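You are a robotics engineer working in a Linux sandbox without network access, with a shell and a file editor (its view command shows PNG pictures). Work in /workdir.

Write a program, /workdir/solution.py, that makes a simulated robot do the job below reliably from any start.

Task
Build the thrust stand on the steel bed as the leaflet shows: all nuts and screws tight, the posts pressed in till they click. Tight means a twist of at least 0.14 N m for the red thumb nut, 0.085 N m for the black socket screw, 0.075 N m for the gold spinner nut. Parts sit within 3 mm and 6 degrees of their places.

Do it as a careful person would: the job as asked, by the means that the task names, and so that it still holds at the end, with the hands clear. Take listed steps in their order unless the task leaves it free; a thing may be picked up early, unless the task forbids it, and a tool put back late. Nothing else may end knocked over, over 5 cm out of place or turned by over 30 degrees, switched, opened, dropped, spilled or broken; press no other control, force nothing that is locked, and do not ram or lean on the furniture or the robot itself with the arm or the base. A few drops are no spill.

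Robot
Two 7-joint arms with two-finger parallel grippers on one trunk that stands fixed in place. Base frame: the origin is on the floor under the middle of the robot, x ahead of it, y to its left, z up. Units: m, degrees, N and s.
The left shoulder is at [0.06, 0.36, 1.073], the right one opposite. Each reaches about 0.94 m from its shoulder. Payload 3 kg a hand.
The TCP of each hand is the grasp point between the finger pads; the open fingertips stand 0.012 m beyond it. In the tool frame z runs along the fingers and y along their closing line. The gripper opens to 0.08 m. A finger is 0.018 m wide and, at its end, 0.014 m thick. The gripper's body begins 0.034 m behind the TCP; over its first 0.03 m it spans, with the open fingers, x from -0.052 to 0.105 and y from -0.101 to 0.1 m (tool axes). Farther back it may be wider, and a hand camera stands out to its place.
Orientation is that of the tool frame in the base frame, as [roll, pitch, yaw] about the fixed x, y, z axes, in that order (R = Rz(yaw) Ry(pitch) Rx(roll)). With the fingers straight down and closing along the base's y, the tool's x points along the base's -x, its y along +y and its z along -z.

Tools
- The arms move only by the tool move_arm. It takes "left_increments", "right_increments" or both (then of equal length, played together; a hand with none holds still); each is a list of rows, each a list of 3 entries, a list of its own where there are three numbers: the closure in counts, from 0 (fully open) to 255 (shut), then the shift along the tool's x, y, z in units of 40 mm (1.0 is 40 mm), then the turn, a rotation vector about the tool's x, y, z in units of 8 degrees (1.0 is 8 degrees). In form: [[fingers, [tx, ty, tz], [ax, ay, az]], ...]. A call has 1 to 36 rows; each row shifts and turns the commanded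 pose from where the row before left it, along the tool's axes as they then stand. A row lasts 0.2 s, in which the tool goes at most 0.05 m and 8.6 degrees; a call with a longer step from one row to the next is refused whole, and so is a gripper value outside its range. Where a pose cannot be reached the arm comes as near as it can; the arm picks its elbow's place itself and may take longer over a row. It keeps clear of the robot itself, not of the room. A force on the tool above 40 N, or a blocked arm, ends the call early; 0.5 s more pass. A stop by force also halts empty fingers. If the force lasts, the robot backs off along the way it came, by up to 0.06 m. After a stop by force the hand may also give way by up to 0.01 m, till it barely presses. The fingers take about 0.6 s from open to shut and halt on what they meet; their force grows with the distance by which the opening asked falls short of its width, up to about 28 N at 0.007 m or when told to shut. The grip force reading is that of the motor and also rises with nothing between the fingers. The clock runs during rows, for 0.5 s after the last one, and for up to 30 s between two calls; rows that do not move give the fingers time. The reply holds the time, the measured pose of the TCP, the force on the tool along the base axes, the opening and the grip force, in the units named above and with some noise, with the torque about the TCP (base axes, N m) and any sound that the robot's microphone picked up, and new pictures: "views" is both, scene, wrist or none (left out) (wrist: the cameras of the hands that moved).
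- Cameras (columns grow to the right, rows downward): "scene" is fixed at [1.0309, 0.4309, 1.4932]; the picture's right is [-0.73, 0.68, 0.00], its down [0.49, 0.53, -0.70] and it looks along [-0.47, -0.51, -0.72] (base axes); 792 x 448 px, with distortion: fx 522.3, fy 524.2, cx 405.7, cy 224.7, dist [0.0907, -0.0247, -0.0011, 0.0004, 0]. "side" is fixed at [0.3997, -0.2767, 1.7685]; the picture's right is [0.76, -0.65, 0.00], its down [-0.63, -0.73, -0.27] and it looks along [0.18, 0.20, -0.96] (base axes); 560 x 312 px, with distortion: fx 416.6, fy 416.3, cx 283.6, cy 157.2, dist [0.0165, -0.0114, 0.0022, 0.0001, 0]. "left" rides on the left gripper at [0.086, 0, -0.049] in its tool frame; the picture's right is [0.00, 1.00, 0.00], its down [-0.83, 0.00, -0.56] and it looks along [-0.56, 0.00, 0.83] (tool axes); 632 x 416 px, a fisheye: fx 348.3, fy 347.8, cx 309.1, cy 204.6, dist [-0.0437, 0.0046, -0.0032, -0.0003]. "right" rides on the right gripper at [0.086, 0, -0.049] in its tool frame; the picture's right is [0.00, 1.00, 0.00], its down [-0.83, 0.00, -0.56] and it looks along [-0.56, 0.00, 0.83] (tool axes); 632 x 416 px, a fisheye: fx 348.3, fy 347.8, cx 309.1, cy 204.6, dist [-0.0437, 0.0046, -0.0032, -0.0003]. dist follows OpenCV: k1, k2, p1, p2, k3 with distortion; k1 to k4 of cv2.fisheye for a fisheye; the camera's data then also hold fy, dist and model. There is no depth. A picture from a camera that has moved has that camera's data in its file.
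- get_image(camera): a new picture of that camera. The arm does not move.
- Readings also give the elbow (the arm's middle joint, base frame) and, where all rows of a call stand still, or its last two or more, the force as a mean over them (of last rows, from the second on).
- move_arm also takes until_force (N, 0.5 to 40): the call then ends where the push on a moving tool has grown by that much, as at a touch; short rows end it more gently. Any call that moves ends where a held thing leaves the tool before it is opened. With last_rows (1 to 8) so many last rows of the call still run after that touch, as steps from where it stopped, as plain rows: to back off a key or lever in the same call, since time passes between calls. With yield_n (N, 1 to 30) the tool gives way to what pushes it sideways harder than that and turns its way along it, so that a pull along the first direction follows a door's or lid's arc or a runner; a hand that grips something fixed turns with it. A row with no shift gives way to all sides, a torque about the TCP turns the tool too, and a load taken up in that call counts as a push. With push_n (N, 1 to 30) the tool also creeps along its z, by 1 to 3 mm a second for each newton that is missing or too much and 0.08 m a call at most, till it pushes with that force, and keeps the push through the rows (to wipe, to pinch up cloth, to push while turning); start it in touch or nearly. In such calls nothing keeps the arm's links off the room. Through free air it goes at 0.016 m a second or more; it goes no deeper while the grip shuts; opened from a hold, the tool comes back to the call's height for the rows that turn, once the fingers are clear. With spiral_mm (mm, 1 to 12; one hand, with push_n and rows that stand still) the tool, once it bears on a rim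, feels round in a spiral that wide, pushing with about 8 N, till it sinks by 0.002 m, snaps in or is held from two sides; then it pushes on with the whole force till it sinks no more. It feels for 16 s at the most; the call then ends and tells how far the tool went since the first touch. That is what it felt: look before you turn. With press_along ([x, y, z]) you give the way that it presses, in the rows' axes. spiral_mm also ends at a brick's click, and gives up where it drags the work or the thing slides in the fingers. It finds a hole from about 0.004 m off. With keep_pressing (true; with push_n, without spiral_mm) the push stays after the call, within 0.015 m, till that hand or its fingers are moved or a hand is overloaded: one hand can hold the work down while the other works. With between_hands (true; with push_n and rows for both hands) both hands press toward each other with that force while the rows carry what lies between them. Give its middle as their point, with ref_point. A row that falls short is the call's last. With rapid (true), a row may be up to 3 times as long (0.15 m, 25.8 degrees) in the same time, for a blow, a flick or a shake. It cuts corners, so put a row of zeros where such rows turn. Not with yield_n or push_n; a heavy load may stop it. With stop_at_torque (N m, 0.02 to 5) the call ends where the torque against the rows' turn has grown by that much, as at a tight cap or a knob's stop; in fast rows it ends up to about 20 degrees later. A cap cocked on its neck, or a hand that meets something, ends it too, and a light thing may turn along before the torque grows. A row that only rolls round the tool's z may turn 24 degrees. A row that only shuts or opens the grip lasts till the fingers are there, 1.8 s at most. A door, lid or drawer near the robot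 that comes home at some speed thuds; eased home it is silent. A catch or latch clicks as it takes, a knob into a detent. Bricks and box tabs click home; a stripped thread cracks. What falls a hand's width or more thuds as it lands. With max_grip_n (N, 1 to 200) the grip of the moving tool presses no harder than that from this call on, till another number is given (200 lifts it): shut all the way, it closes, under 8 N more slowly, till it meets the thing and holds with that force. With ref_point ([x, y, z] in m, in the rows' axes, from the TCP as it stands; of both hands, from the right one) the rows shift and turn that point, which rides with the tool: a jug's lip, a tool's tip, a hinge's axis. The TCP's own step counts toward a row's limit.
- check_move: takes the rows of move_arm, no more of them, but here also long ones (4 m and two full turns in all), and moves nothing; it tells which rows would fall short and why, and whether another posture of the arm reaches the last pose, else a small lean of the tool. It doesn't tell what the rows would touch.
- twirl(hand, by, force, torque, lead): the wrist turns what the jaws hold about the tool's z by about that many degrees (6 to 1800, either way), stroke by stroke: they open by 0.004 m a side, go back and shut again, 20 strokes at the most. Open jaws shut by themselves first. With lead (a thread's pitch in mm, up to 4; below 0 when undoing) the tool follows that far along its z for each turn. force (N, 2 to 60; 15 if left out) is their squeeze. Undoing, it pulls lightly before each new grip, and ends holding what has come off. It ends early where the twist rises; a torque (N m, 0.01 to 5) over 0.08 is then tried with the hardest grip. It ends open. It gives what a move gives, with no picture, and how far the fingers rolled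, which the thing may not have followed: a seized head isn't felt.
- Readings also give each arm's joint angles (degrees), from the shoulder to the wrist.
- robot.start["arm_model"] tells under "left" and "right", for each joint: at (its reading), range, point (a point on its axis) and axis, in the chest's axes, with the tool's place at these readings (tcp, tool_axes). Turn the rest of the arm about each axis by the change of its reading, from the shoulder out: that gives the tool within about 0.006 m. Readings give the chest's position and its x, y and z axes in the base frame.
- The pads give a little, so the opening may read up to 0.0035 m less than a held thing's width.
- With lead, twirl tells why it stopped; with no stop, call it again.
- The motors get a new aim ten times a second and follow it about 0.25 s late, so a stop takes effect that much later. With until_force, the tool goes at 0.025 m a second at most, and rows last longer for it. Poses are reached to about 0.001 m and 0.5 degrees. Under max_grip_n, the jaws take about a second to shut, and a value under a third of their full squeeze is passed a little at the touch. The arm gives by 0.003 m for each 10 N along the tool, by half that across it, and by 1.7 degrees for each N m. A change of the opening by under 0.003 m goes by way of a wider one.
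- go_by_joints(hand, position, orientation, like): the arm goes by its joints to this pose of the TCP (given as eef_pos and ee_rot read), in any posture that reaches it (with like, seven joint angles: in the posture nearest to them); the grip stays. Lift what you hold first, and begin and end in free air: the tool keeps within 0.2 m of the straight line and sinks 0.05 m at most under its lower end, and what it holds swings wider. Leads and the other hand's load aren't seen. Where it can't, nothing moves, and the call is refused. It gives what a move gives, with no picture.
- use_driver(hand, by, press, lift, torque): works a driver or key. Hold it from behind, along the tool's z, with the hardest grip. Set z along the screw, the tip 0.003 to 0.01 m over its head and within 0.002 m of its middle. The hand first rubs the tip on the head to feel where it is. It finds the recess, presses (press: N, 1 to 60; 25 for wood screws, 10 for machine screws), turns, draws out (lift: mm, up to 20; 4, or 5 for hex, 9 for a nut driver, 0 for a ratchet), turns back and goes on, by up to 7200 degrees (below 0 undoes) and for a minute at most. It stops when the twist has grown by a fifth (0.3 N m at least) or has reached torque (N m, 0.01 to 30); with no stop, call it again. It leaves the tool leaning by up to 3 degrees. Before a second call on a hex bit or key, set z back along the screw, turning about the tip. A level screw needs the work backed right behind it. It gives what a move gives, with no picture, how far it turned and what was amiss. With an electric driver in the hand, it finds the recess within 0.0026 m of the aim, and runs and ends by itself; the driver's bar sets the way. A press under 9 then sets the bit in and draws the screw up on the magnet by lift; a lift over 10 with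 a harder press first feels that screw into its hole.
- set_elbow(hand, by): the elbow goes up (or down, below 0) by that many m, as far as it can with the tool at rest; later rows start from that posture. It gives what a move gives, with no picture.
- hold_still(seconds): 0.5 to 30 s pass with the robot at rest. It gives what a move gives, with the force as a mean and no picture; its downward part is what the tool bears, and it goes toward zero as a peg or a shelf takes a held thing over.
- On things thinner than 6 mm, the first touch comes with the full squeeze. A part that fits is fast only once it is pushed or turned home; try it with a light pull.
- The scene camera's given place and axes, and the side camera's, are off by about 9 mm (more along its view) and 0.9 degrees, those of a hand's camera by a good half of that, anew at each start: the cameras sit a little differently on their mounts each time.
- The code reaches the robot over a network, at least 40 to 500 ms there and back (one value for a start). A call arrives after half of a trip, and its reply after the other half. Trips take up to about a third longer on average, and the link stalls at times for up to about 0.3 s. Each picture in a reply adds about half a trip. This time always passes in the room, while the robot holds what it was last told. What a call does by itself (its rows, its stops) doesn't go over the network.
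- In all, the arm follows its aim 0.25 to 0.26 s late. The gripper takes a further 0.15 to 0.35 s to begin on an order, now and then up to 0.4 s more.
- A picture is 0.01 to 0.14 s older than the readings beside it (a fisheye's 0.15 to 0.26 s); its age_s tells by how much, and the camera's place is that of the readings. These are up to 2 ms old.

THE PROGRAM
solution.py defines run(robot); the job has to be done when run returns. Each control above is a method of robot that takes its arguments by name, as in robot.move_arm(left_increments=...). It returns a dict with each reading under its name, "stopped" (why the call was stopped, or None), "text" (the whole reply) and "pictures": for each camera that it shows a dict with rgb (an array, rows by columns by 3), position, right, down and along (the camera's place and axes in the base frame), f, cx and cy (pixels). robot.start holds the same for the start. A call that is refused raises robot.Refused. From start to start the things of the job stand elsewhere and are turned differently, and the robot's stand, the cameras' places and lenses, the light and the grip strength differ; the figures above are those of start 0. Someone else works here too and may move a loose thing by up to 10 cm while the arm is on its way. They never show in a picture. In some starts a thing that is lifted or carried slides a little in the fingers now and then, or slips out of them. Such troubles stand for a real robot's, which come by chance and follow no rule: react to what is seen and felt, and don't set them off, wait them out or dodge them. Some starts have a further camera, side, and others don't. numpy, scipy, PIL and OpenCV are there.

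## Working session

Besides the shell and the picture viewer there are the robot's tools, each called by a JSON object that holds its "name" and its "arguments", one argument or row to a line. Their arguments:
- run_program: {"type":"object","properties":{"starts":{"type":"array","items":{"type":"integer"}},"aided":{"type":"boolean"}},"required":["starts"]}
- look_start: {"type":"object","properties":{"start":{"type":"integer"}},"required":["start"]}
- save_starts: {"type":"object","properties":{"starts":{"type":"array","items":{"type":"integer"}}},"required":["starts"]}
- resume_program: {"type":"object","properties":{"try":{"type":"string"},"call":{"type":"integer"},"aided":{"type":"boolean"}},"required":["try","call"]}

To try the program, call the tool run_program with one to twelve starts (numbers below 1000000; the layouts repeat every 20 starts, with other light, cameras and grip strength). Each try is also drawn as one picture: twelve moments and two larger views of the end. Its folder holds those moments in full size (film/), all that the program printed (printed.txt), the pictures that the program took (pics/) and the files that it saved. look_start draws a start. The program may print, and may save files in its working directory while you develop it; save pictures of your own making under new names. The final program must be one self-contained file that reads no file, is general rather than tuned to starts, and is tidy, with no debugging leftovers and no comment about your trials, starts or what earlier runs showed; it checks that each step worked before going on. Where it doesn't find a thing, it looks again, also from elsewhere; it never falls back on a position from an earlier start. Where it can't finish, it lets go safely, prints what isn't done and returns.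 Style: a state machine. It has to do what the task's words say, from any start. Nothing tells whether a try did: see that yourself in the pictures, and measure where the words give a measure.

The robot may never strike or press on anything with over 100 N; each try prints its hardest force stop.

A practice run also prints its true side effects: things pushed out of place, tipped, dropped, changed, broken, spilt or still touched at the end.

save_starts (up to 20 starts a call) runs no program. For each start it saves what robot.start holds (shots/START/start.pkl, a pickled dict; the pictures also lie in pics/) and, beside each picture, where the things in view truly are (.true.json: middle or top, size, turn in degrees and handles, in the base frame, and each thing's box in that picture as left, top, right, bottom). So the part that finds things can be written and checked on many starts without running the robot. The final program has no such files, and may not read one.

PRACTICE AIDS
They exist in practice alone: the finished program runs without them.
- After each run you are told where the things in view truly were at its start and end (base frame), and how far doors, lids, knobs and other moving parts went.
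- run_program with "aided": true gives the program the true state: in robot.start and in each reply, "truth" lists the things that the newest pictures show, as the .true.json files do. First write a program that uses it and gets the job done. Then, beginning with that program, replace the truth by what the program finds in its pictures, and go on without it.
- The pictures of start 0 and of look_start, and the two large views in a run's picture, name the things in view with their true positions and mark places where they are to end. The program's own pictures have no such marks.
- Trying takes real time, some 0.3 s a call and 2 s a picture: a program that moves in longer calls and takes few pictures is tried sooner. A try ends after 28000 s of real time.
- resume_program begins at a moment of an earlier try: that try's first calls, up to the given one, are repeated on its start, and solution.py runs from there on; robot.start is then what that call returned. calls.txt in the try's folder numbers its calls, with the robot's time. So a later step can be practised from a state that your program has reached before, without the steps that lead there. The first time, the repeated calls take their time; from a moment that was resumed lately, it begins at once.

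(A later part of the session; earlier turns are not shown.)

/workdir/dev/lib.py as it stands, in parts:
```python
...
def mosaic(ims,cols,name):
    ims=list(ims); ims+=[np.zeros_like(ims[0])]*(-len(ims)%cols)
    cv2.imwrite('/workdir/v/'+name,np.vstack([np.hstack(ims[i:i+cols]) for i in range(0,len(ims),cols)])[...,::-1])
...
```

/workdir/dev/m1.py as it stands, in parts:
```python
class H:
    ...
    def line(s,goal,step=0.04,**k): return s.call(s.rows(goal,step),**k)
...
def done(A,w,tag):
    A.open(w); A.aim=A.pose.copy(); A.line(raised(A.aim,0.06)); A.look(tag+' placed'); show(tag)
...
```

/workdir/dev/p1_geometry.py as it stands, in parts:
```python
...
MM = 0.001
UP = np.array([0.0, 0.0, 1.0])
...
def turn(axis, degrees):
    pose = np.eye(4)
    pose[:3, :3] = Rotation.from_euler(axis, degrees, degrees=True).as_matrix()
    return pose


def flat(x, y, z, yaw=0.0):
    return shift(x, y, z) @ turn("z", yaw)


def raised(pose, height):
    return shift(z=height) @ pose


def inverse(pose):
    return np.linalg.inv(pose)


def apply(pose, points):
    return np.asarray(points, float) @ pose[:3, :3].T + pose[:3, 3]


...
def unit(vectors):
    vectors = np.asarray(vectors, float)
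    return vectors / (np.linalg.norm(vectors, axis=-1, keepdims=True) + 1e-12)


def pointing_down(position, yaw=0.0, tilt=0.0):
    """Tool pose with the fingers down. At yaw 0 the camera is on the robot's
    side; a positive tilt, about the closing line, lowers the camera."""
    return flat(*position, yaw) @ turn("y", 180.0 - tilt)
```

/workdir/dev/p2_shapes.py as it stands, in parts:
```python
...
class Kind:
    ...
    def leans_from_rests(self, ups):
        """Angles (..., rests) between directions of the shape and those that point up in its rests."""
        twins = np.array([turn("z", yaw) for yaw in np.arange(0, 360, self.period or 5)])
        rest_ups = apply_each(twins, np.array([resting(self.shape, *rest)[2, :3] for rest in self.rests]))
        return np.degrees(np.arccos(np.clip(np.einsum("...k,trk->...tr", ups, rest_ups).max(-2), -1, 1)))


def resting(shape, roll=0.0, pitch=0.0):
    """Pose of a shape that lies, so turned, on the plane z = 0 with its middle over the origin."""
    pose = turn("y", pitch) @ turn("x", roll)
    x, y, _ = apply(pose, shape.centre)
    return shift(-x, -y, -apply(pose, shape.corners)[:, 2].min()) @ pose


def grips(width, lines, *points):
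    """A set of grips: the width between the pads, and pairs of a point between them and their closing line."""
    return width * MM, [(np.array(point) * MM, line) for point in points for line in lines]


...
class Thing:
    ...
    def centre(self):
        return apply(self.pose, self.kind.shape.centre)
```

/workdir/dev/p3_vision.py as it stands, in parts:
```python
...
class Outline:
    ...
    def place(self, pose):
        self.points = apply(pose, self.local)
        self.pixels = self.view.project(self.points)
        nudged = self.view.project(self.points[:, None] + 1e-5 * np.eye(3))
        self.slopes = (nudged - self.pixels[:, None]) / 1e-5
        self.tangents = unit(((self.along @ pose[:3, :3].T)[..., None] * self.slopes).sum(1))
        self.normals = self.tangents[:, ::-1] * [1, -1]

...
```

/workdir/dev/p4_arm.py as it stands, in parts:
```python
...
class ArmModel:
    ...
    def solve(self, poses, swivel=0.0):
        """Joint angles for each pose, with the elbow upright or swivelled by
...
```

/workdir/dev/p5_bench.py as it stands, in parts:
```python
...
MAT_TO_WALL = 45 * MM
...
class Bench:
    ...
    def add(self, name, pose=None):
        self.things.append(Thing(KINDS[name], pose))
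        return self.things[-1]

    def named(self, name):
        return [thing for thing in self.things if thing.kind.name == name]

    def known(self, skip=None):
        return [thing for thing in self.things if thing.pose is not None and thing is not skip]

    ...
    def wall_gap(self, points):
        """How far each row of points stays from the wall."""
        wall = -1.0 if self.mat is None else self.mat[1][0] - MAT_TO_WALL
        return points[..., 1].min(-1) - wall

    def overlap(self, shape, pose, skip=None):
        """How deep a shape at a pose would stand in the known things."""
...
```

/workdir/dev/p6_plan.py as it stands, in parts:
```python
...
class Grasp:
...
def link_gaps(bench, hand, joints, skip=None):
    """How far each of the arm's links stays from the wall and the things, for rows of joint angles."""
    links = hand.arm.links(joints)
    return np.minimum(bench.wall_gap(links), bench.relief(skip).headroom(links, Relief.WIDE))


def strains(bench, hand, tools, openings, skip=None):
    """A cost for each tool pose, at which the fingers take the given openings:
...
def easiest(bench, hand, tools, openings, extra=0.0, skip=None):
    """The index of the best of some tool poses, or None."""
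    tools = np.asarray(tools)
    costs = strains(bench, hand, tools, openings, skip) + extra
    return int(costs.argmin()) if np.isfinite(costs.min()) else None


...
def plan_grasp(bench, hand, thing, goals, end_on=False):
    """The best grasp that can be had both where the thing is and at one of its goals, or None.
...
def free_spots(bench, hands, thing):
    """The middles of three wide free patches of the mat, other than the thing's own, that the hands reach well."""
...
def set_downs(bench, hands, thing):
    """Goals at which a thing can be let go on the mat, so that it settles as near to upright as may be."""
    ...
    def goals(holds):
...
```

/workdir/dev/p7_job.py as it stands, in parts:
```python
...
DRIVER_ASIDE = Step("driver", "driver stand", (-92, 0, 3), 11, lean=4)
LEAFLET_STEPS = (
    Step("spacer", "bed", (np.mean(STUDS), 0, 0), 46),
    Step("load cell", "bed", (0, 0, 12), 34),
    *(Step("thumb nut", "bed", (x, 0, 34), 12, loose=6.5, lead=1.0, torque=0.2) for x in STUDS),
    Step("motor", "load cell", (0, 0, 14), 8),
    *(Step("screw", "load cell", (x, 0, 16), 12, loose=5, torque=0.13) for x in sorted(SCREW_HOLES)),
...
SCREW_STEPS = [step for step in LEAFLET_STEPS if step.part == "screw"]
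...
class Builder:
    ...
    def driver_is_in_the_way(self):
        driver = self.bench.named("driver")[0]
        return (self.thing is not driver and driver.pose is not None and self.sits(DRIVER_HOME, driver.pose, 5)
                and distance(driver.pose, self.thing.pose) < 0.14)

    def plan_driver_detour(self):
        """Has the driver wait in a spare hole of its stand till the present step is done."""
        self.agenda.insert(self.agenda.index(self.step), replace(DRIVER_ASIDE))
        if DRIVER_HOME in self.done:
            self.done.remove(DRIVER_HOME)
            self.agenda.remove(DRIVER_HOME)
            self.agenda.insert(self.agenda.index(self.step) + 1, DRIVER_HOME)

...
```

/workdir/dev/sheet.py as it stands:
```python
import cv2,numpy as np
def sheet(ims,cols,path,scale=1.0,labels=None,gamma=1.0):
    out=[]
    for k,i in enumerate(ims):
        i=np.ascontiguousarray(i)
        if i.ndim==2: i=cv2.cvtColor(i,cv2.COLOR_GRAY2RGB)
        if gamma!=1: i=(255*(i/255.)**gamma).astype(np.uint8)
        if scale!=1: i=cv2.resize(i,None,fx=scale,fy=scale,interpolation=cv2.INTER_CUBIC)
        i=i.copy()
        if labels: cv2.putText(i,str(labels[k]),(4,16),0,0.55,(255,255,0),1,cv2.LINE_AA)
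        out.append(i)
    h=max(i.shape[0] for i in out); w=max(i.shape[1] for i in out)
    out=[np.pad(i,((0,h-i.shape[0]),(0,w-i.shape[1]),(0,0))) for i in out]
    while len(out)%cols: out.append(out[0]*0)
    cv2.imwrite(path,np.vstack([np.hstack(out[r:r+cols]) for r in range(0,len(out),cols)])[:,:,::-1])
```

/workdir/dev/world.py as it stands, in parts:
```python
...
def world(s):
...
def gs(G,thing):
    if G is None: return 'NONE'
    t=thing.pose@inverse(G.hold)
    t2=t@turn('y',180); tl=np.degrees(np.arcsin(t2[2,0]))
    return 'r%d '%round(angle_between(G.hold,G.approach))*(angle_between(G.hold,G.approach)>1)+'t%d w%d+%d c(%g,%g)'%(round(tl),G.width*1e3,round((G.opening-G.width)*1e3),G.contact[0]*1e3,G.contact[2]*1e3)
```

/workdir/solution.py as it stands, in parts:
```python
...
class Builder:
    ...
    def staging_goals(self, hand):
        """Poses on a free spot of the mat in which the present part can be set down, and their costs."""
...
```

```bash
cd /workdir/dev; ls old/v16; mkdir -p /tmp/v16; cp old/v16/p*.py /tmp/v16/; cp lib.py world.py sheet.py /tmp/v16/; cd /tmp/v16; cat > t9.py <<'EOF'
from world import *
import sys
for s in map(int,sys.argv[1:]) if len(sys.argv)>1 else range(20):
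    b=world(s); out=[]; t0=time.time()
    while True:
        w=[st for st in b.agenda if st not in b.done]
        if not w: break
        b.step=st=w[0]
        spare=[t for t in b.bench.named(st.part) if t not in b.seated.values()]
        if not spare: b.done.add(st); continue
        b.thing=th=spare[0]
        G=plan_grasp(b.bench,b.right,th,*b.goals(),end_on=st.perches)
        o=gs(G,th)
        if G is None:
            if b.driver_is_in_the_way(): b.plan_driver_detour(); out.append('DETOUR'); continue
            for h in (b.right,b.left):
                G2=plan_grasp(b.bench,h,th,*b.staging_goals(h)); o+=' stage-%s:%s'%(h.side,gs(G2,th))
                if G2: break
        out.append('%s %s'%(st.part[:5],o))
        th.pose=b.place(st); b.done.add(st)
        if st.part!='driver': b.seated[st]=th
    print(s,' | '.join(out),'%.0fs'%(time.time()-t0),flush=True)
EOF
(python3 t9.py 0 1 2 3 4 5 6 7 8 9 > /tmp/a0.txt 2>&1 &) ; python3 t9.py 10 11 12 13 14 15 16 17 18 19 > /tmp/b0.txt 2>&1; sleep 5; cat /tmp/a0.txt /tmp/b0.txt | sed 's/ t0 w[0-9]*+16 c(0,4)//g'
```

```text
p1_geometry.py
p2_shapes.py
p3_vision.py
p4_arm.py
p5_bench.py
p6_plan.py
p7_job.py
0 space t0 w24+16 c(0,7) | load  | thumb | thumb | motor | screw | screw | drive | prope t-10 w13+16 c(0,4) | spinn | post | post | post | guard t-35 w4+16 c(0,9.5) 5s
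1 space t0 w71+9 c(0,7) | load  t-5 w24+16 c(0,4) | thumb | thumb | motor t-5 w32+16 c(0,4) | screw t5 w10+16 c(-5.5,5) | screw | drive | prope | spinn NONE stage-right:t-5 w16+16 c(0,7) | post | post | post | guard 2s
2 space t0 w71+9 c(-4,8) | load  t-10 w24+16 c(0,4) | thumb | thumb | motor t0 w32+8 c(0,4) | screw | screw | drive | prope | spinn | post | post | post | guard 1s
3 space t0 w24+16 c(0,9.5) | load  | thumb | thumb | motor t-20 w32+16 c(0,4) | screw | screw t-5 w10+16 c(0,4) | drive | prope t-10 w13+16 c(0,4) | spinn t0 w16+16 c(0,7) | post | post | post | guard 1s
4 space t-5 w24+16 c(0,9.5) | load  | thumb | thumb | motor | screw | screw | drive | prope | spinn | post | post | post | guard 1s
5 space t10 w71+9 c(0,9.5) | load  t-10 w24+16 c(0,4) | thumb t-10 w20+16 c(0,7) | thumb | motor t0 w28+16 c(-5.5,5) | screw t-5 w10+16 c(0,4) | screw | drive | prope t-10 w13+16 c(0,4) | spinn NONE stage-right:t-10 w16+16 c(0,7) | post | post | post | guard t-10 w4+16 c(0,4) 4s
6 space t0 w24+16 c(0,7) | load  t-5 w24+16 c(0,4) | thumb | thumb | motor | screw t-5 w10+16 c(0,4) | screw | drive | prope | spinn | post | post | post | guard 1s
7 space t-5 w24+16 c(0,9.5) | load  | thumb t0 w20+16 c(2.5,4) | thumb | motor t-5 w32+16 c(0,4) | screw t-5 w10+16 c(0,4) | screw t-10 w10+16 c(0,7) | drive | prope | spinn | post | post | post | guard 3s
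8 space t0 w24+16 c(6.5,9.5) | load  | thumb | thumb | motor t0 w32+16 c(-2.5,4) | screw t-5 w10+16 c(0,4) | screw | drive | prope | spinn | post | post | post | guard 2s
9 space t0 w24+16 c(0,9.5) | load  | thumb | thumb | motor t-10 w32+16 c(0,4) | screw | screw t-15 w10+8 c(4,8) | drive | prope t-10 w13+16 c(0,4) | spinn | post | post | post | guard 4s
10 space t0 w24+16 c(0,7) | load  t-10 w24+16 c(0,4) | thumb | thumb | motor | screw t-10 w10+16 c(0,7) | screw | drive | prope | DETOUR | drive | spinn NONE stage-right:t-10 w16+16 c(-4,8) | drive | post | post | post | guard 4s
11 space t0 w24+16 c(0,9.5) | load  t-10 w24+16 c(0,4) | thumb t-5 w20+16 c(0,4) | thumb | motor t-15 w32+16 c(0,7) | screw t-5 w10+16 c(0,4) | screw t-5 w10+16 c(0,4) | drive | prope | spinn | post | post | post | guard 4s
12 space t0 w71+9 c(0,9.5) | load  | thumb | thumb t-5 w20+16 c(0,4) | motor t-5 w28+16 c(0,4) | screw t-5 w10+16 c(0,4) | screw | drive | prope | spinn | post | post | post | guard 2s
13 space t0 w71+9 c(0,9.5) | load  t-5 w24+16 c(0,4) | thumb | thumb | motor t-5 w32+16 c(0,4) | screw t-5 w10+16 c(0,4) | DETOUR | drive | screw r5 t10 w10+8 c(-6.5,9.5) | drive | prope t-10 w13+16 c(0,4) | spinn | post | post | post | guard 6s
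14 space t-20 w71+9 c(0,9.5) | load  t-5 w24+16 c(0,4) | thumb | thumb | motor t-10 w32+16 c(0,4) | screw | screw | drive | prope | spinn | post | post | post | guard 1s
15 space t0 w24+16 c(0,9.5) | load  | thumb | thumb | motor | screw t-5 w10+16 c(0,4) | screw t0 w10+16 c(2.5,4) | drive | prope | spinn NONE stage-right:t-10 w16+16 c(0,7) | post | post | post | guard 2s
16 space t0 w71+9 c(0,7) | load  | thumb t-5 w20+16 c(0,4) | thumb t-5 w20+16 c(0,7) | motor t-5 w32+16 c(0,4) | screw | screw t5 w10+16 c(-5.5,5) | drive | prope | DETOUR | drive | spinn NONE stage-right:t10 w16+16 c(-4,8) | drive | post | post | post | guard 4s
17 space t0 w71+9 c(0,9.5) | load  | thumb | thumb t-5 w20+16 c(0,4) | motor t-10 w32+16 c(0,4) | screw | screw | drive | prope | DETOUR | drive | spinn NONE stage-right:t5 w16+16 c(-6.5,9.5) | drive | post | post | post | guard 2s
18 space t-5 w24+16 c(0,9.5) | load  t-10 w24+16 c(0,4) | thumb | thumb t-5 w20+16 c(0,4) | motor t-25 w32+16 c(0,7) | screw t-10 w10+16 c(0,7) | screw | drive | prope | DETOUR | drive | spinn NONE stage-right:t15 w16+16 c(-6.5,9.5) | drive | post | post | post | guard 3s
19 space t0 w71+9 c(0,7) | load  t-10 w24+16 c(0,4) | thumb | thumb | motor t0 w32+16 c(0,7) | screw | screw | drive | prope | spinn NONE stage-right:t-5 w16+16 c(0,7) | post | post | post | guard 1s
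```

```bash
cd /workdir/dev; cat > t60.py <<'EOF'
# random drops, planned offline with true poses:  t60.py seed count [part ...]
from world import *
import sys
def at_step(s,k):
    b=world(s)
    for st in LEAFLET_STEPS[:k]:
        spare=[t for t in b.bench.named(st.part) if t not in b.seated.values()]
        if spare:
            spare[0].pose=b.place(st)
            if st.part!='driver': b.seated[st]=spare[0]
        b.done.add(st)
    b.step=LEAFLET_STEPS[k]
    spare=[t for t in b.bench.named(b.step.part) if t not in b.seated.values()]
    b.thing=spare[0] if spare else None
    return b
def drop(b,R):
    th=b.thing; W=b.bench; kind=th.kind; sh=kind.shape; bed=W.named('bed')[0]
    a,z=th.centre[:2],b.place(b.step)[:2,3]
    if kind.name=='driver': z=b.place(SCREW_STEPS[0])[:2,3]
    rests=[r for r in kind.rests if not (kind.name=='load cell' and r[1]) and not (kind.name=='screw' and r==(0,0))]
    rest=rests[R.integers(len(rests))]
    if kind.name in('screw','thumb nut','spinner nut') and R.random()<.5: rest=rests[0] if kind.name=='screw' else rests[1]
    rolls=kind.period==0 and 60<rest[1]<120
    def onbed(p):
        l=apply(inverse(bed.pose),(*p,0)); return -.1515<l[0]<.0915 and abs(l[1])<.08
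    def pose(p,yaw): return flat(*p,W.height+0.01*onbed(p)+1e-4,yaw)@resting(sh,*rest)
    def ok(P):
        c=apply(P,sh.corners); (x0,x1),(y0,y1)=W.mat
        return W.overlap(sh,P,th)<0.05*MM and W.wall_gap(c)>0 and x0<c[:,0].min() and c[:,0].max()<x1
    for i in range(500):
        p=a+(z-a)*R.random()+R.normal(0,0.05 if rolls else 0.03,2); yaw=R.uniform(0,360)
        if not ok(pose(p,yaw)): continue
        touch=False
        if R.random()<(.6 if rolls else .2):
            d=unit(R.normal(size=2))*MM
            if rolls: d=turn('z',yaw+90*R.choice((-1,1)))[:2,0]*MM
            for j in range(80):
                if not ok(pose(p+d,yaw)) or onbed(p+d)>onbed(p): touch=True; break
                p=p+d
        th.pose=pose(p,yaw); return rest,onbed(p),touch
    return None
def settle(kind,P,W):
    L=kind.leans_from_rests(P[2,:3]); ok=[i for i,m in enumerate(kind.rests.values()) if L[i]<m]
    rest=list(kind.rests)[ok[0]]; up=resting(kind.shape,*rest)[2,:3]
    up=max([turn('z',y)[:3,:3]@up for y in np.arange(0,360,kind.period or 1)],key=lambda u:u@P[2,:3])
    Rr=Rotation.align_vectors([UP],[P[:3,:3]@up])[0].as_matrix(); c=apply(P,kind.shape.centre)
    Q=np.eye(4); Q[:3,:3]=Rr@P[:3,:3]; Q[:3,3]=c-Q[:3,:3]@kind.shape.centre
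    Q[2,3]+=W.height-apply(Q,kind.shape.corners)[:,2].min()
    return rest,L[ok[0]],Q
def best_goal(b,hand,G,goals):
    P,c=goals(G.hold[None]); P,c=P.reshape(-1,4,4),c.ravel()
    i=easiest(b.bench,hand,P@inverse(G.hold),(G.width,G.opening),c,b.thing); return P[i]
def tl(P,G): return round(np.degrees(np.arcsin((P@inverse(G.hold)@turn('y',180))[2,0])))
def play(b):
    out=[]; th=b.thing
    for n in range(5):
        G=plan_grasp(b.bench,b.right,th,b.goals,end_on=b.step.perches)
        if G: out.append('GO %s>%d'%(gs(G,th),tl(best_goal(b,b.right,G,b.goals),G))); return True,out
        for h in (b.right,b.left):
            goals=set_downs(b.bench,{h,b.right},th); G=plan_grasp(b.bench,h,th,goals)
            if G: break
            if b.driver_is_in_the_way():
                b.bench.named('driver')[0].pose=b.place(DRIVER_ASIDE); out.append('DETOUR'); break
        if G is None:
            if out and out[-1]=='DETOUR' and out.count('DETOUR')==1 and h is b.right: continue
            out.append('NO GRASP'); return False,out
        P=best_goal(b,h,G,goals); rest,lean,Q=settle(th.kind,P,b.bench)
        out.append('%s%s>%d=%s~%d f%d'%('LEFT '*(h is b.left),gs(G,th),tl(P,G),rest,lean,(apply(P,th.kind.shape.corners)[:,2].min()-b.bench.height)*1e3)); th.pose=Q
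    return False,out
def case(n,parts=()):
    R=np.random.default_rng(n); s=int(R.integers(20))
    k=int(R.choice([i for i,st in enumerate(LEAFLET_STEPS) if not parts or st.part.split()[0] in parts]))
    import io,contextlib
    with contextlib.redirect_stdout(io.StringIO()): b=at_step(s,k)
    if b.thing is None: return None
    d=drop(b,R)
    return None if d is None else (b,s,k,d)
if __name__=='__main__':
  for n in (range(int(sys.argv[1]),int(sys.argv[1])+int(sys.argv[2])) if ',' not in sys.argv[1] else map(int,sys.argv[1].strip(',').split(','))):
    c=case(n,sys.argv[3:])
    if c is None: continue
    b,s,k,d=c; rel=(b.thing.centre-b.bench.named('bed')[0].centre)*1e3
    t0=time.time(); ok,out=play(b)
    print(n,'ok ' if ok else 'BAD','L%d'%s,b.step.part[:6],d[0],'bed'*d[1],'touch'*d[2],'(%d,%d)'%tuple(rel[:2]),'::',' | '.join(out),'%.0fs'%(time.time()-t0),flush=True)
EOF
(OMP_NUM_THREADS=1 timeout 560 python3 t60.py 0 30 > /tmp/a.txt 2>&1 &) ; OMP_NUM_THREADS=1 timeout 560 python3 t60.py 100 30 > /tmp/b.txt 2>&1; cat /tmp/a.txt /tmp/b.txt
```

```text
Traceback (most recent call last):
  File "/workdir/dev/t60.py", line 84, in <module>
    print(n,'ok ' if ok else 'BAD','L%d'%s,b.step.part[:6],d[0],'bed'*d[1],'touch'*d[2],'(%d,%d)'%tuple(rel[:2]),'::',' | '.join(out),'%.0fs'%(time.time()-t0),flush=True)
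                                                                ~~~~~^~~~~
TypeError: can't multiply sequence by non-int of type 'numpy.bool'
Traceback (most recent call last):
  File "/workdir/dev/t60.py", line 84, in <module>
    print(n,'ok ' if ok else 'BAD','L%d'%s,b.step.part[:6],d[0],'bed'*d[1],'touch'*d[2],'(%d,%d)'%tuple(rel[:2]),'::',' | '.join(out),'%.0fs'%(time.time()-t0),flush=True)
                                                                ~~~~~^~~~~
TypeError: can't multiply sequence by non-int of type 'numpy.bool'
```

```bash
cd /workdir/dev; sed -i "s/return rest,onbed(p),touch/return rest,bool(onbed(p)),touch/" t60.py
(OMP_NUM_THREADS=1 timeout 500 python3 t60.py 0 30 > /tmp/a.txt 2>&1 &) ; OMP_NUM_THREADS=1 timeout 500 python3 t60.py 100 30 > /tmp/b.txt 2>&1; cat /tmp/a.txt /tmp/b.txt
```

```text
0 BAD L17 propel (180, 0)   (8,-137) :: NO GRASP 1s
1 ok  L9 driver (90, 0) bed  (-27,-94) :: GO r30 t0 w23+20 c(-2.5,4)>-90 0s
2 ok  L16 thumb  (0, 0)   (42,177) :: GO t0 w20+16 c(0,4)>0 0s
3 ok  L16 load c (0, 0) bed  (-53,0) :: GO t0 w24+16 c(2.5,4)>0 0s
4 ok  L14 guard  (0, 0)   (8,225) :: GO t0 w4+16 c(0,4)>0 0s
5 ok  L13 post (0, 92) bed  (-61,109) :: t5 w13+16 c(-4,8)>5=(0, 92)~0 f0 | GO t-45 w13+16 c(-6.5,9.5)>47 7s
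6 ok  L8 driver (90, 0) bed  (-6,-79) :: GO r30 t0 w23+20 c(0,4)>-90 0s
7 BAD L18 propel (180, 0) bed  (57,-116) :: t0 w13+16 c(0,7)>0=(180, 0)~0 f0 | t0 w13+16 c(0,7)>0=(180, 0)~0 f0 | t0 w13+16 c(0,7)>0=(180, 0)~0 f0 | t0 w13+16 c(0,7)>0=(180, 0)~0 f0 | t0 w13+16 c(0,7)>0=(180, 0)~0 f0 12s
8 ok  L14 motor (96, 0)   (-155,-61) :: GO t10 w28+16 c(-2.5,4)>-86 3s
9 ok  L8 post (0, 92)   (-172,235) :: GO t5 w13+16 c(-4,8)>-87 0s
10 ok  L15 guard  (0, 0)   (74,252) :: GO t0 w4+16 c(0,4)>0 0s
11 ok  L2 load c (180, 0)   (-121,-43) :: t0 w24+16 c(0,4)>-90=(0, 90)~0 f0 | t-45 w24+16 c(2.5,4)>-45=(0, 90)~0 f0 | GO t-85 w24+16 c(0,4)>5 49s
12 BAD L12 thumb  (0, 90)   (-185,185) :: t0 w20+16 c(0,4)>0=(0, 90)~0 f0 | t0 w20+16 c(0,4)>0=(0, 90)~0 f0 | t0 w20+16 c(0,4)>0=(0, 90)~0 f0 | t0 w20+16 c(0,4)>0=(0, 90)~0 f0 | t0 w20+16 c(0,4)>0=(0, 90)~0 f0 71s
13 ok  L17 post (0, 92) bed touch (-79,53) :: t0 w13+16 c(-4,8)>0=(0, 92)~0 f0 | GO t5 w13+16 c(-4,8)>-87 2s
100 ok  L15 post (0, 92) bed  (-70,40) :: t5 w13+16 c(-4,8)>5=(0, 92)~0 f0 | GO t-45 w13+16 c(-6.5,9.5)>47 9s
101 ok  L6 guard  (0, 0)   (30,227) :: GO t0 w4+16 c(0,4)>0 0s
102 ok  L8 thumb  (0, 90)   (-60,185) :: GO r10 t0 w20+8 c(-6.5,9.5)>-90 1s
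103 ok  L11 motor (0, 0)   (-196,-157) :: GO t-10 w32+16 c(0,4)>-10 1s
104 ok  L14 post (0, 92)   (136,50) :: GO t15 w13+16 c(0,9.5)>-77 0s
105 BAD L5 propel (180, 0) bed  (-52,-88) :: t0 w13+16 c(-6.5,9.5)>0=(180, 0)~0 f0 | t0 w13+16 c(0,7)>0=(180, 0)~0 f0 | t0 w13+16 c(0,7)>0=(180, 0)~0 f0 | t0 w13+16 c(0,7)>0=(180, 0)~0 f0 | t0 w13+16 c(0,7)>0=(180, 0)~0 f0 8s
106 ok  L10 guard  (0, 0)   (107,214) :: GO t0 w4+16 c(0,4)>0 0s
107 ok  L2 spinne (0, 92)   (-104,-24) :: t15 w16+16 c(-6.5,9.5)>-50=(0, 0)~26 f0 | GO t0 w16+16 c(0,7)>0 1s
108 BAD L0 post (0, 92)   (187,28) :: NO GRASP 1s
109 ok  L11 driver (90, 0) bed touch (-79,-102) :: GO r30 t-26 w23+20 c(0,7)>60 1s
110 ok  L11 guard  (0, 0)  touch (24,198) :: GO t0 w4+16 c(0,4)>0 0s
111 ok  L9 thumb  (0, 180)   (-49,216) :: t25 w20+16 c(0,9.5)>-45=(0, 90)~19 f0 | GO r5 t0 w20+8 c(-6.5,9.5)>-90 26s
112 ok  L3 load c (180, 0) bed  (-24,-66) :: t0 w24+16 c(0,4)>-90=(0, 90)~0 f0 | GO t-85 w24+16 c(0,4)>5 23s
113 ok  L5 spacer (90, 0) bed  (-68,91) :: t-40 w71+9 c(-4,8)>25=(0, 0)~24 f0 | GO t0 w24+16 c(0,7)>0 6s
114 BAD L3 post (0, 92) bed touch (-33,29) :: NO GRASP 1s
115 ok  L12 spinne (0, 0) bed  (20,-76) :: t-10 w16+16 c(4,8)>-10=(0, 0)~0 f0 | GO t0 w16+16 c(0,4)>0 3s
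116 ok  L4 thumb  (0, 90) bed touch (-79,102) :: GO r10 t0 w20+8 c(-6.5,9.5)>-90 8s
117 ok  L2 post (0, 92)   (-167,394) :: GO t5 w13+16 c(-4,8)>-87 0s
118 ok  L7 guard  (0, 0)   (104,315) :: GO t0 w4+16 c(0,4)>0 0s
119 ok  L8 guard  (0, 0)   (62,248) :: GO t0 w4+16 c(0,4)>0 0s
120 BAD L6 post (0, 92)   (-25,180) :: t-5 w13+16 c(6.5,9.5)>-5=(0, 92)~0 f0 | t0 w13+16 c(0,7)>0=(0, 92)~0 f0 | t0 w13+16 c(0,7)>0=(0, 92)~0 f0 | t0 w13+16 c(0,7)>0=(0, 92)~0 f0 | t0 w13+16 c(0,7)>0=(0, 92)~0 f0 18s
121 BAD L5 propel (0, 0) bed  (-25,-21) :: NO GRASP 1s
122 BAD L17 post (0, 92) bed touch (79,25) :: t-20 w13+16 c(0,9.5)>-20=(0, 92)~0 f0 | t-5 w13+16 c(0,9.5)>-5=(0, 92)~0 f0 | t0 w13+16 c(0,7)>0=(0, 92)~0 f0 | t0 w13+16 c(0,7)>0=(0, 92)~0 f0 | t0 w13+16 c(0,7)>0=(0, 92)~0 f0 18s
123 ok  L0 spinne (0, 92)   (-19,-222) :: t25 w16+16 c(0,9.5)>-45=(0, 0)~21 f0 | GO t0 w16+16 c(0,4)>0 1s
124 ok  L17 post (0, 92) bed  (-76,-104) :: GO t10 w13+16 c(-4,8)>-82 0s
125 ok  L9 post (0, 92)   (-176,132) :: GO t15 w13+16 c(0,9.5)>-77 1s
126 ok  L6 spacer (0, 0)   (-166,181) :: GO t5 w71+9 c(-4,8)>5 0s
127 ok  L10 spacer (90, 0)   (-2,226) :: t0 w12+16 c(0,4)>0=(90, 0)~0 f0 | t5 w71+9 c(-4,8)>-50=(0, 0)~34 f0 | GO t0 w24+16 c(6.5,9.5)>0 13s
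128 ok  L14 spinne (0, 92)   (147,-163) :: t15 w16+16 c(0,9.5)>-50=(0, 0)~26 f2 | t-5 w16+16 c(0,7)>-5=(0, 0)~0 f0 | GO t0 w16+16 c(0,4)>0 6s
129 BAD L11 screw (0, 81)   (-15,-121) :: NO GRASP 2s
```

```bash
cd /workdir/dev; tail -n +15 /tmp/a.txt; cat > t61.py <<'EOF'
# top view of drop cases
from t60 import *
ims=[]
for n in map(int,sys.argv[1].split(',')):
    b,s,k,d=case(n,sys.argv[2:]); W=b.bench; c=b.thing.centre; im=np.full((330,330,3),255,np.uint8); K=1500
    def px(p): return np.stack([165-(p[:,1]-c[1])*K,165-(p[:,0]-c[0])*K],1).round().astype(np.int32)
    sol=[(apply(t.pose,cs),t is b.thing) for t in W.known() for cs,_ in t.kind.shape.solids]
    for p,own in sorted(sol,key=lambda s:s[0][:,2].max()):
        h=(p[:,2].max()-.74)/.12; g=int(235-200*min(1,h)); H=cv2.convexHull(px(p))
        cv2.fillConvexPoly(im,H,(255,60,60) if own else (g,g,g)); cv2.polylines(im,[H],True,(0,0,0))
    for p,own in sol:
        if own: cv2.polylines(im,[cv2.convexHull(px(p))],True,(255,0,0))
    wy=W.mat[1][0]-MAT_TO_WALL; x=int(165-(wy-c[1])*K); cv2.line(im,(x,0),(x,330),(0,0,255),2)
    cv2.putText(im,'%d %s'%(n,b.step.part),(3,14),0,.5,(0,0,200)); cv2.rectangle(im,(0,0),(329,329),(0,0,0)); ims.append(im)
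mosaic(ims,4,'a.png')
EOF
python3 t61.py 0,108,114,121,129,122,5,13
```

```text
14 BAD L3 post (0, 92)  touch (-104,-2) :: t0 w13+16 c(-6.5,9.5)>0=(0, 92)~0 f0 | t0 w13+16 c(0,7)>0=(0, 92)~0 f0 | t0 w13+16 c(0,7)>0=(0, 92)~0 f0 | t0 w13+16 c(0,7)>0=(0, 92)~0 f0 | t0 w13+16 c(0,7)>0=(0, 92)~0 f0 19s
15 BAD L18 spinne (0, 92)   (-65,-387) :: DETOUR | NO GRASP 3s
16 ok  L10 driver (90, 0)   (-19,-206) :: GO r30 t0 w23+20 c(0,7)>-90 0s
17 ok  L14 post (0, 92)  touch (-82,132) :: t-10 w13+16 c(6.5,9.5)>-10=(0, 92)~0 f0 | GO t15 w13+16 c(0,9.5)>-77 2s
18 BAD L17 screw (0, 81)   (145,109) :: r9 t0 w18+20 c(0,9.5)>0=(0, 81)~8 f0 | t0 w10+16 c(4,8)>0=(0, 81)~0 f0 | t0 w10+16 c(0,9.5)>0=(0, 81)~0 f0 | t0 w10+16 c(0,9.5)>0=(0, 81)~0 f0 | t0 w10+16 c(0,9.5)>0=(0, 81)~0 f0 15s
```

View /workdir/v/a.png

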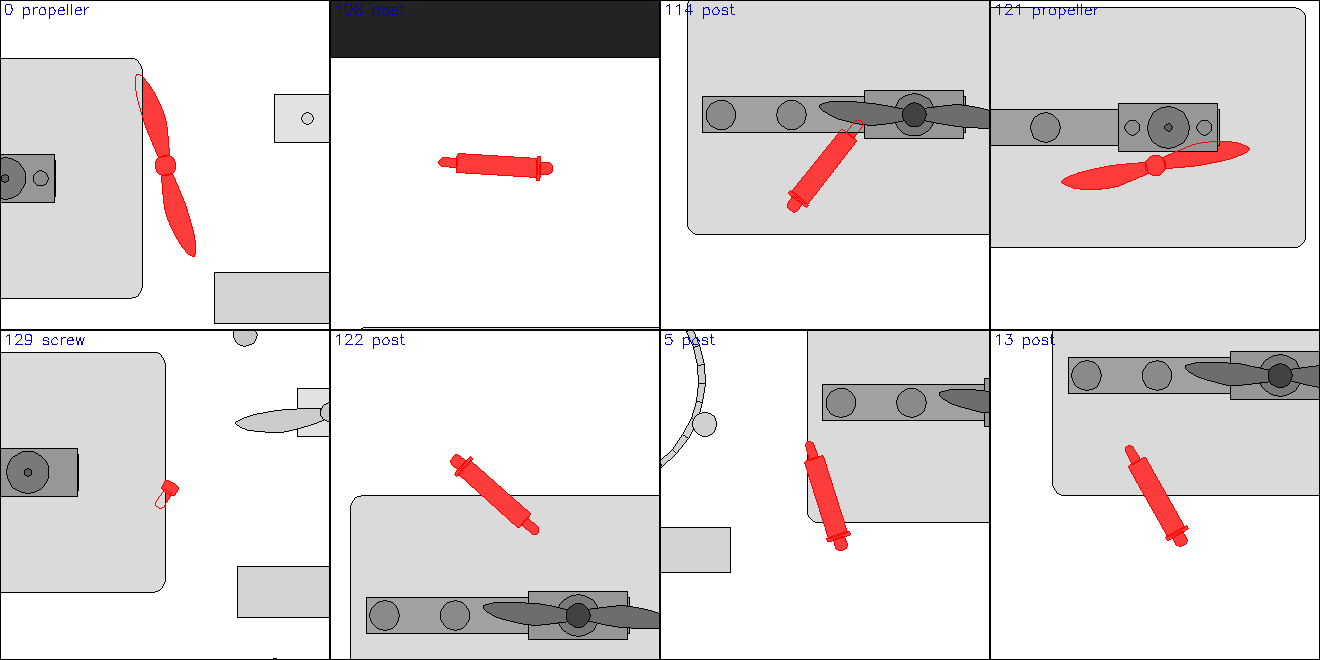

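```bash
cd /workdir/dev; cat > t62.py <<'EOF'
from t60 import *
def table(b,pt,op,skip,tilts):
    Y=list(range(-180,180,15))
    print('   yaw',''.join('%5d'%y for y in Y))
    for t in tilts:
        T=np.array([pointing_down(pt,y,t) for y in Y]); c=strains(b.bench,b.right,T,op,skip); j,room=b.right.arm.solve(T); _,r2=b.right.arm.solve(raised(T,.09))
        g=link_gaps(b.bench,b.right,j,skip).min(1)
        print('t%4d '%t,''.join('%5.1f'%x if np.isfinite(x) else ('    R' if min(r,q)<3 else '    L' if gg<.004 else '    .') for x,r,q,gg in zip(c,room,r2,g)))
for n in map(int,sys.argv[1].split(',')):
    b,s,k,d=case(n); W=b.bench; print(n,'bed',W.named('bed')[0].centre, b.step)
    sp=free_spots(W,{b.right},b.thing); print(np.round(sp,3).tolist())
    table(b,(*sp[0],.74+.02),(.013,.029),b.thing,(25,15,0,-20,-45))
    g=apply(b.place(b.step),b.thing.kind.grips[0][1][0][0])+(0,0,b.step.loose*MM)
    table(b,g+(0,0,.003),(b.thing.kind.grips[0][0],b.thing.kind.grips[0][0]+.016),b.thing,(60,45,30,-45,-60,-65,-70,-75,-80,-90))
print(np.degrees(b.right.arm.limits).round())
EOF
python3 t62.py 12,120,18
```

```text
12 bed [ 0.59 -0.14  0.77] Step(part='thumb nut', base='bed', place=(-129.0, 0, 34), entry=12, loose=6.5, lean=0.0, lead=1.0, torque=0.2, push=0.0)
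[[0.412, -0.044], [0.412, -0.124], [0.742, -0.384]]
   yaw  -180 -165 -150 -135 -120 -105  -90  -75  -60  -45  -30  -15    0   15   30   45   60   75   90  105  120  135  150  165
t  25      .    .    .    .    .  1.2    R    R    R    R    R    R    R    R    R    R    R  1.7  0.9  0.2  0.2    .    .    .
t  15    0.3  0.3  0.3    .    .  1.7    R    R    R    R    R  1.3  1.7    R    R    R    R    R  1.4  0.8  0.5  1.7  1.7    .
t   0    0.9  0.9  0.9    .    .    R    R    R  2.4  2.3  2.2  0.7  0.7  0.7  0.6  0.6  0.6  0.7  0.7  0.7  2.3  2.3  2.3  0.8
t -20    1.5    R    R    R    R  1.9  1.1  0.4  0.1  1.6  1.6    .  0.0  0.0  0.0  0.0  0.0  0.0  0.0  1.6    .  1.6  0.2  0.7
t -45    0.0  0.0    R    R  0.5  0.0  0.0  0.0  0.1  0.0  1.5    .    .    .  2.2    .    .    .    .    .    .  1.6  0.1  0.1
   yaw  -180 -165 -150 -135 -120 -105  -90  -75  -60  -45  -30  -15    0   15   30   45   60   75   90  105  120  135  150  165
t  60      R    R    R    R    R    R    R    R    R    R    R    R    R    .    R    .    .    .    .    .    .    .    .    .
t  45    0.3  1.0  1.0    .    .    R    R    R    R    R    R    R    R    R    R  2.3  1.1    .    .    .  0.9  0.9  0.3  2.5
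t  30    0.3  3.5  3.5  0.3  1.5    R    R    R    R    R    R  4.1  1.3    R    R    R  1.4    .    .    .  0.2  0.2  0.2  1.0
t -45    0.2  3.6    R  1.5  2.0    .    .    .  1.8  0.1  0.1  0.7  0.0  0.7  0.7  0.0  0.0  0.1  0.1  0.1  0.1  0.1  0.1  0.8
t -60      .    .    R    .    .    .    .    .    .    .  5.4    .    R    R    R    R    R  1.6    .  0.1  0.1  2.2  0.1  0.8
t -65      .    .    R    .    .    .    .    .    .    .    .    .    R    R    R    R    R  2.3    .    .  2.1    .  2.3    .
t -70      .    .    R    .    .    .    .    .    .    .    .    R    R    R    R    R    R    R    .    .    .    .    .    .
t -75      .    .    R    .    .    .    .    .    .    .    .    R    R    R    R    R    R    R    .    .    .    .    .    .
t -80      .    .    R    .    .    .    .    .    .    .    .    R    R    R    R    R    R    R    .    .    .    .    .    .
t -90      .    .    R    .    .    .    .    .    .    .    R    R    R    R    R    R    R    R    R    L    .    .    .    .
120 bed [ 0.64 -0.14  0.77] Step(part='post', base='bed', place=(np.float64(-39.499999999999986), np.float64(68.41600689897066), -8), entry=8, loose=1.7, lean=0.0, lead=0.0, torque=0.0, push=20)
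[[0.462, -0.045], [0.462, -0.125], [0.462, -0.205]]
   yaw  -180 -165 -150 -135 -120 -105  -90  -75  -60  -45  -30  -15    0   15   30   45   60   75   90  105  120  135  150  165
t  25      .    .    .    .    .  3.2    R    R    R    R    R    R    R    R    R    R    R  1.5  0.6  0.2  0.2    .    .    .
t  15    0.3  0.3  0.3  0.3  0.8  2.2    R    R    R    R  1.0  0.9  1.6    R    R    R    R  1.7  1.0  0.5  0.2  0.2  0.3  0.3
t   0    0.6  0.6  0.7  0.7  1.8    R    R  1.8  0.5  0.5  0.5  0.4  0.4  0.4  0.4  0.4  0.4  0.4  0.5  0.5  0.5  0.5  0.6  0.6
t -20    1.6    R    R    R    R  1.6  0.8  0.2  0.1  0.1  0.1  0.0  0.0  0.0  0.0  0.0  0.0  0.1  0.1  0.1  0.1  0.1  0.2  0.7
t -45    0.1  0.1    R    R  0.1  0.0  0.0  0.0  0.0  0.0  0.0  0.0  0.0  0.0  0.0  0.0  0.0  0.0  0.1  0.1  0.1  0.1  0.1  0.1
   yaw  -180 -165 -150 -135 -120 -105  -90  -75  -60  -45  -30  -15    0   15   30   45   60   75   90  105  120  135  150  165
t  60      R    R    R    R    R    R    R    R    R    R    R    R    R    R    .    .    .    .    .    .    .    R    R    R
t  45      R    R    R    R    R    R    R    R    R    R    R    R    R    R    R    .    .    .    .    .    .  2.3    R    R
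t  30    0.3  0.9  0.6  1.6    R    R    R    R    R    .    .    .    R    R    R    .    .    .    .    .    .  2.0  0.3  0.3
t -45      .    R    R    .    .    .    .    .    .  1.6    R    R    R    R    R    R    R  0.1    .    .    .    .    .    .
t -60      .    R    .    .    .    .    .    .    .    R    R    R    R    R    R    R    R    R    .    .    .    .    .    .
t -65      .    R    R    .    .    .    .    .    .    R    R    R    R    R    R    R    R    R    .    .    .    .    .    .
t -70      .    R    R    .    .    .    .    .    .    R    R    R    R    R    R    R    R    R    R    .    .    .    .    .
t -75      .    R    R    .    .    .    .    .    .    R    R    R    R    R    R    R    R    R    R    .    .    .    .    .
t -80      .    R    R    .    .    .    .    .    .    R    R    R    R    R    R    R    R    R    R    .    .    .    .    .
t -90      .    R    R    .    .    .    .    .    R    R    R    R    R    R    R    R    R    R    R    L    .    .    .    .
18 bed [ 0.59 -0.19  0.77] Step(part='screw', base='load cell', place=(-24.0, 0, 16), entry=12, loose=5, lean=0.0, lead=0.0, torque=0.13, push=0.0)
[[0.412, -0.094], [0.732, -0.434], [0.412, -0.174]]
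   yaw  -180 -165 -150 -135 -120 -105  -90  -75  -60  -45  -30  -15    0   15   30   45   60   75   90  105  120  135  150  165
t  25      .    .    .    .    .  1.4    R    R    R    R    R    R    R    R    R    R    R  1.4  0.6  0.2  0.2    .    .    .
t  15    0.3  0.3  0.3    .    .  1.9    R    R    R    R    R    R    R    R    R    R    R    R  1.4  0.8  0.5  1.8  1.7    .
t   0    1.1  1.1  1.1    .    .    R    R  1.8  2.5  2.5  2.5  0.9  0.9  0.9  0.8  0.8  0.9  0.9  0.9  1.0  2.5  2.5  2.5  1.1
t -20    1.8    R    R    R    R  1.7  1.0  0.4  0.1  1.6  1.6    .  0.0  0.0  0.0  0.0  0.0  0.0  0.0  1.6    .  1.6  0.4  1.0
t -45    0.0  0.2    R    R  0.1  0.0  0.0  0.0  0.0  0.0  1.5    .    .    .  2.2    .    .  2.4    .    .    .  1.5  0.0  0.0
   yaw  -180 -165 -150 -135 -120 -105  -90  -75  -60  -45  -30  -15    0   15   30   45   60   75   90  105  120  135  150  165
t  60      .    .    .    .    .    R    R    R    R    R    R    R    .    R    .    .    .    .    .    .    .    .    .    .
t  45      .    .    .    .    .    R    R    R    R    R    R    R    R    R    .    .    .    .    .    .    .    .    .    .
t  30      .    .    .    .    R    R    R    R    R    R    R    R    R    R    R    .    .    .    .    .    .    .    .    .
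t -45      .    R    .    .    .    .    .    .    .    .    .    .    .    .    .    .    .    .    .    .    .    .    .    .
t -60      .    R    .    .    .    .    .    .    .    .    .    .    .    .    .    .    .    .    .    .    .    .    .    .
t -65      .    R    .    .    .    .    .    .    .    .    .    .    .    .    .    .    .    .    .    .    .    .    .    .
t -70      .    R    .    .    .    .    .    .    .    .    .    .    .    R    R    .    .    .    .    .    .    .    .    .
t -75      .    R    .    .    .    .    .    .    .    .    .    .    R    R    R    .    .    .    .    .    .    .    .    .
t -80      .    R    .    .    .    .    .    .    .    .    .    R    R    R    R    R    .    .    .    .    .    .    .    .
t -90      .    R    .    .    .    .    .    .    .    .    .    R    R    R    R    R    .    L    L    .    .    .    .    .
[[-164.  164.]
 [ -99.   99.]
 [-164.  164.]
 [   6.  174.]
 [-164.  164.]
 [ -33.  179.]
 [-209.  119.]]
```

```bash
cd /workdir/dev; cat > t63.py <<'EOF'
# which holes take a lying screw / post that lies on a free spot?
from t60 import *
import io,contextlib
for s in map(int,sys.argv[1].split(',')):
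    out=[]
    for k in map(int,sys.argv[2].split(',')):
        with contextlib.redirect_stdout(io.StringIO()): b=at_step(s,k)
        th=b.thing
        if th is None: continue
        sp=free_spots(b.bench,{b.right},th)[0]; rest=[r for r in th.kind.rests if r!=(0,0)][0]; o=[]
        for yaw in (105,-75):
            th.pose=flat(*sp,.74,yaw)@resting(th.kind.shape,*rest); t0=time.time()
            G=plan_grasp(b.bench,b.right,th,b.goals)
            if G: P=best_goal(b,b.right,G,b.goals); T=P@inverse(G.hold); o.append('%s>%d y%d'%(gs(G,th),tl(P,G),np.degrees(np.arctan2(-T[0,1],T[1,1]))))
            else: o.append('-')
        out.append('%s%d: '%(b.step.part[:4],k)+' / '.join(o))
    print(s,' | '.join(out),flush=True)
EOF
(OMP_NUM_THREADS=1 timeout 500 python3 t63.py 0,1,2,3,4,5,6,7,8,9 6,12 > /tmp/a.txt 2>&1 &) ; OMP_NUM_THREADS=1 timeout 500 python3 t63.py 10,11,12,13,14,15,16,17,18,19 6,12 > /tmp/b.txt 2>&1; sleep 10; cat /tmp/a.txt /tmp/b.txt
```

```text
0 scre6: t0 w10+16 c(-4,8)>-81 y-74 / t0 w10+16 c(-4,8)>-81 y-74 | post12: t5 w13+16 c(-4,8)>-87 y172 / t5 w13+16 c(-4,8)>-87 y172
1 scre6: t0 w10+16 c(-6.5,9.5)>-81 y-82 / t0 w10+16 c(-6.5,9.5)>-81 y-82 | post12: t0 w13+16 c(-6.5,9.5)>-88 y180 / t5 w13+16 c(-4,8)>-87 y180
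2 scre6: t0 w10+16 c(-6.5,9.5)>-81 y-82 / t0 w10+16 c(-6.5,9.5)>-81 y-82 | post12: t0 w13+16 c(-6.5,9.5)>-88 y142 / t15 w13+16 c(0,9.5)>-77 y135
3 scre6: t0 w10+16 c(-4,8)>-81 y-82 / t0 w10+16 c(-6.5,9.5)>-81 y-74 | post12: t0 w13+16 c(-6.5,9.5)>-88 y172 / t5 w13+16 c(-4,8)>-87 y172
4 scre6: t0 w10+16 c(-6.5,9.5)>-81 y-74 / t0 w10+16 c(-6.5,9.5)>-81 y-74 | post12: t0 w13+16 c(-6.5,9.5)>-88 y165 / t5 w13+16 c(-4,8)>-87 y165
5 scre6: t0 w10+16 c(-4,8)>-81 y-82 / t0 w10+16 c(-4,8)>-81 y-82 | post12: t5 w13+16 c(-4,8)>-87 y180 / t5 w13+16 c(-4,8)>-87 y180
6 scre6: t0 w10+16 c(-6.5,9.5)>-81 y-82 / t0 w10+16 c(-6.5,9.5)>-81 y-82 | post12: t0 w13+16 c(-6.5,9.5)>-88 y180 / t5 w13+16 c(-4,8)>-87 y180
7 scre6: t0 w10+16 c(-4,8)>-81 y-82 / t0 w10+16 c(-4,8)>-81 y-82 | post12: t5 w13+16 c(-4,8)>-87 y180 / t5 w13+16 c(-4,8)>-87 y180
8 scre6: t0 w10+16 c(-6.5,9.5)>-81 y-82 / t0 w10+16 c(-6.5,9.5)>-81 y-82 | post12: t0 w13+16 c(-6.5,9.5)>-88 y142 / t15 w13+16 c(0,9.5)>-77 y165
9 scre6: t0 w10+16 c(-4,8)>-81 y-82 / t0 w10+16 c(-4,8)>-81 y-82 | post12: t5 w13+16 c(-4,8)>-87 y180 / t5 w13+16 c(-4,8)>-87 y180
10 scre6: t0 w10+16 c(-4,8)>-81 y-90 / t0 w10+16 c(-4,8)>-81 y-90 | post12: t5 w13+16 c(-4,8)>-87 y172 / t5 w13+16 c(-4,8)>-87 y172
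11 scre6: t-5 w10+16 c(-6.5,9.5)>-86 y-82 / t0 w10+16 c(-4,8)>-81 y-90 | post12: t-45 w13+16 c(-6.5,9.5)>47 y45 / t15 w13+16 c(0,9.5)>-77 y172
12 scre6: t-5 w10+16 c(-6.5,9.5)>-86 y-82 / t0 w10+16 c(-4,8)>-81 y-82 | post12: t5 w13+16 c(-4,8)>-87 y180 / t5 w13+16 c(-4,8)>-87 y180
13 scre6: t-5 w10+16 c(-6.5,9.5)>-86 y-82 / t0 w10+16 c(-6.5,9.5)>-81 y-82 | post12: t-45 w13+16 c(-6.5,9.5)>47 y45 / t5 w13+16 c(-4,8)>-87 y180
14 scre6: t0 w10+16 c(-6.5,9.5)>-81 y-82 / t0 w10+16 c(-6.5,9.5)>-81 y-82 | post12: t5 w13+16 c(-4,8)>-87 y180 / t5 w13+16 c(-4,8)>-87 y180
15 scre6: t0 w10+16 c(-4,8)>-81 y-82 / t0 w10+16 c(-4,8)>-81 y-82 | post12: t0 w13+16 c(-6.5,9.5)>-88 y180 / t5 w13+16 c(-4,8)>-87 y180
16 scre6: t0 w10+16 c(-4,8)>-81 y-82 / t0 w10+16 c(-4,8)>-81 y-82 | post12: t0 w13+16 c(-6.5,9.5)>-88 y180 / t5 w13+16 c(-4,8)>-87 y180
17 scre6: t0 w10+16 c(-6.5,9.5)>-81 y-82 / t0 w10+16 c(-6.5,9.5)>-81 y-82 | post12: t0 w13+16 c(-6.5,9.5)>-88 y172 / t15 w13+16 c(0,9.5)>-77 y-135
18 scre6: t0 w10+16 c(-4,8)>-81 y-82 / t0 w10+16 c(-4,8)>-81 y-82 | post12: t5 w13+16 c(-4,8)>-87 y142 / t5 w13+16 c(-4,8)>-87 y142
19 scre6: t0 w10+16 c(-6.5,9.5)>-81 y-82 / t0 w10+16 c(-6.5,9.5)>-81 y-82 | post12: t0 w13+16 c(-6.5,9.5)>-88 y180 / t5 w13+16 c(-4,8)>-87 y180
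```

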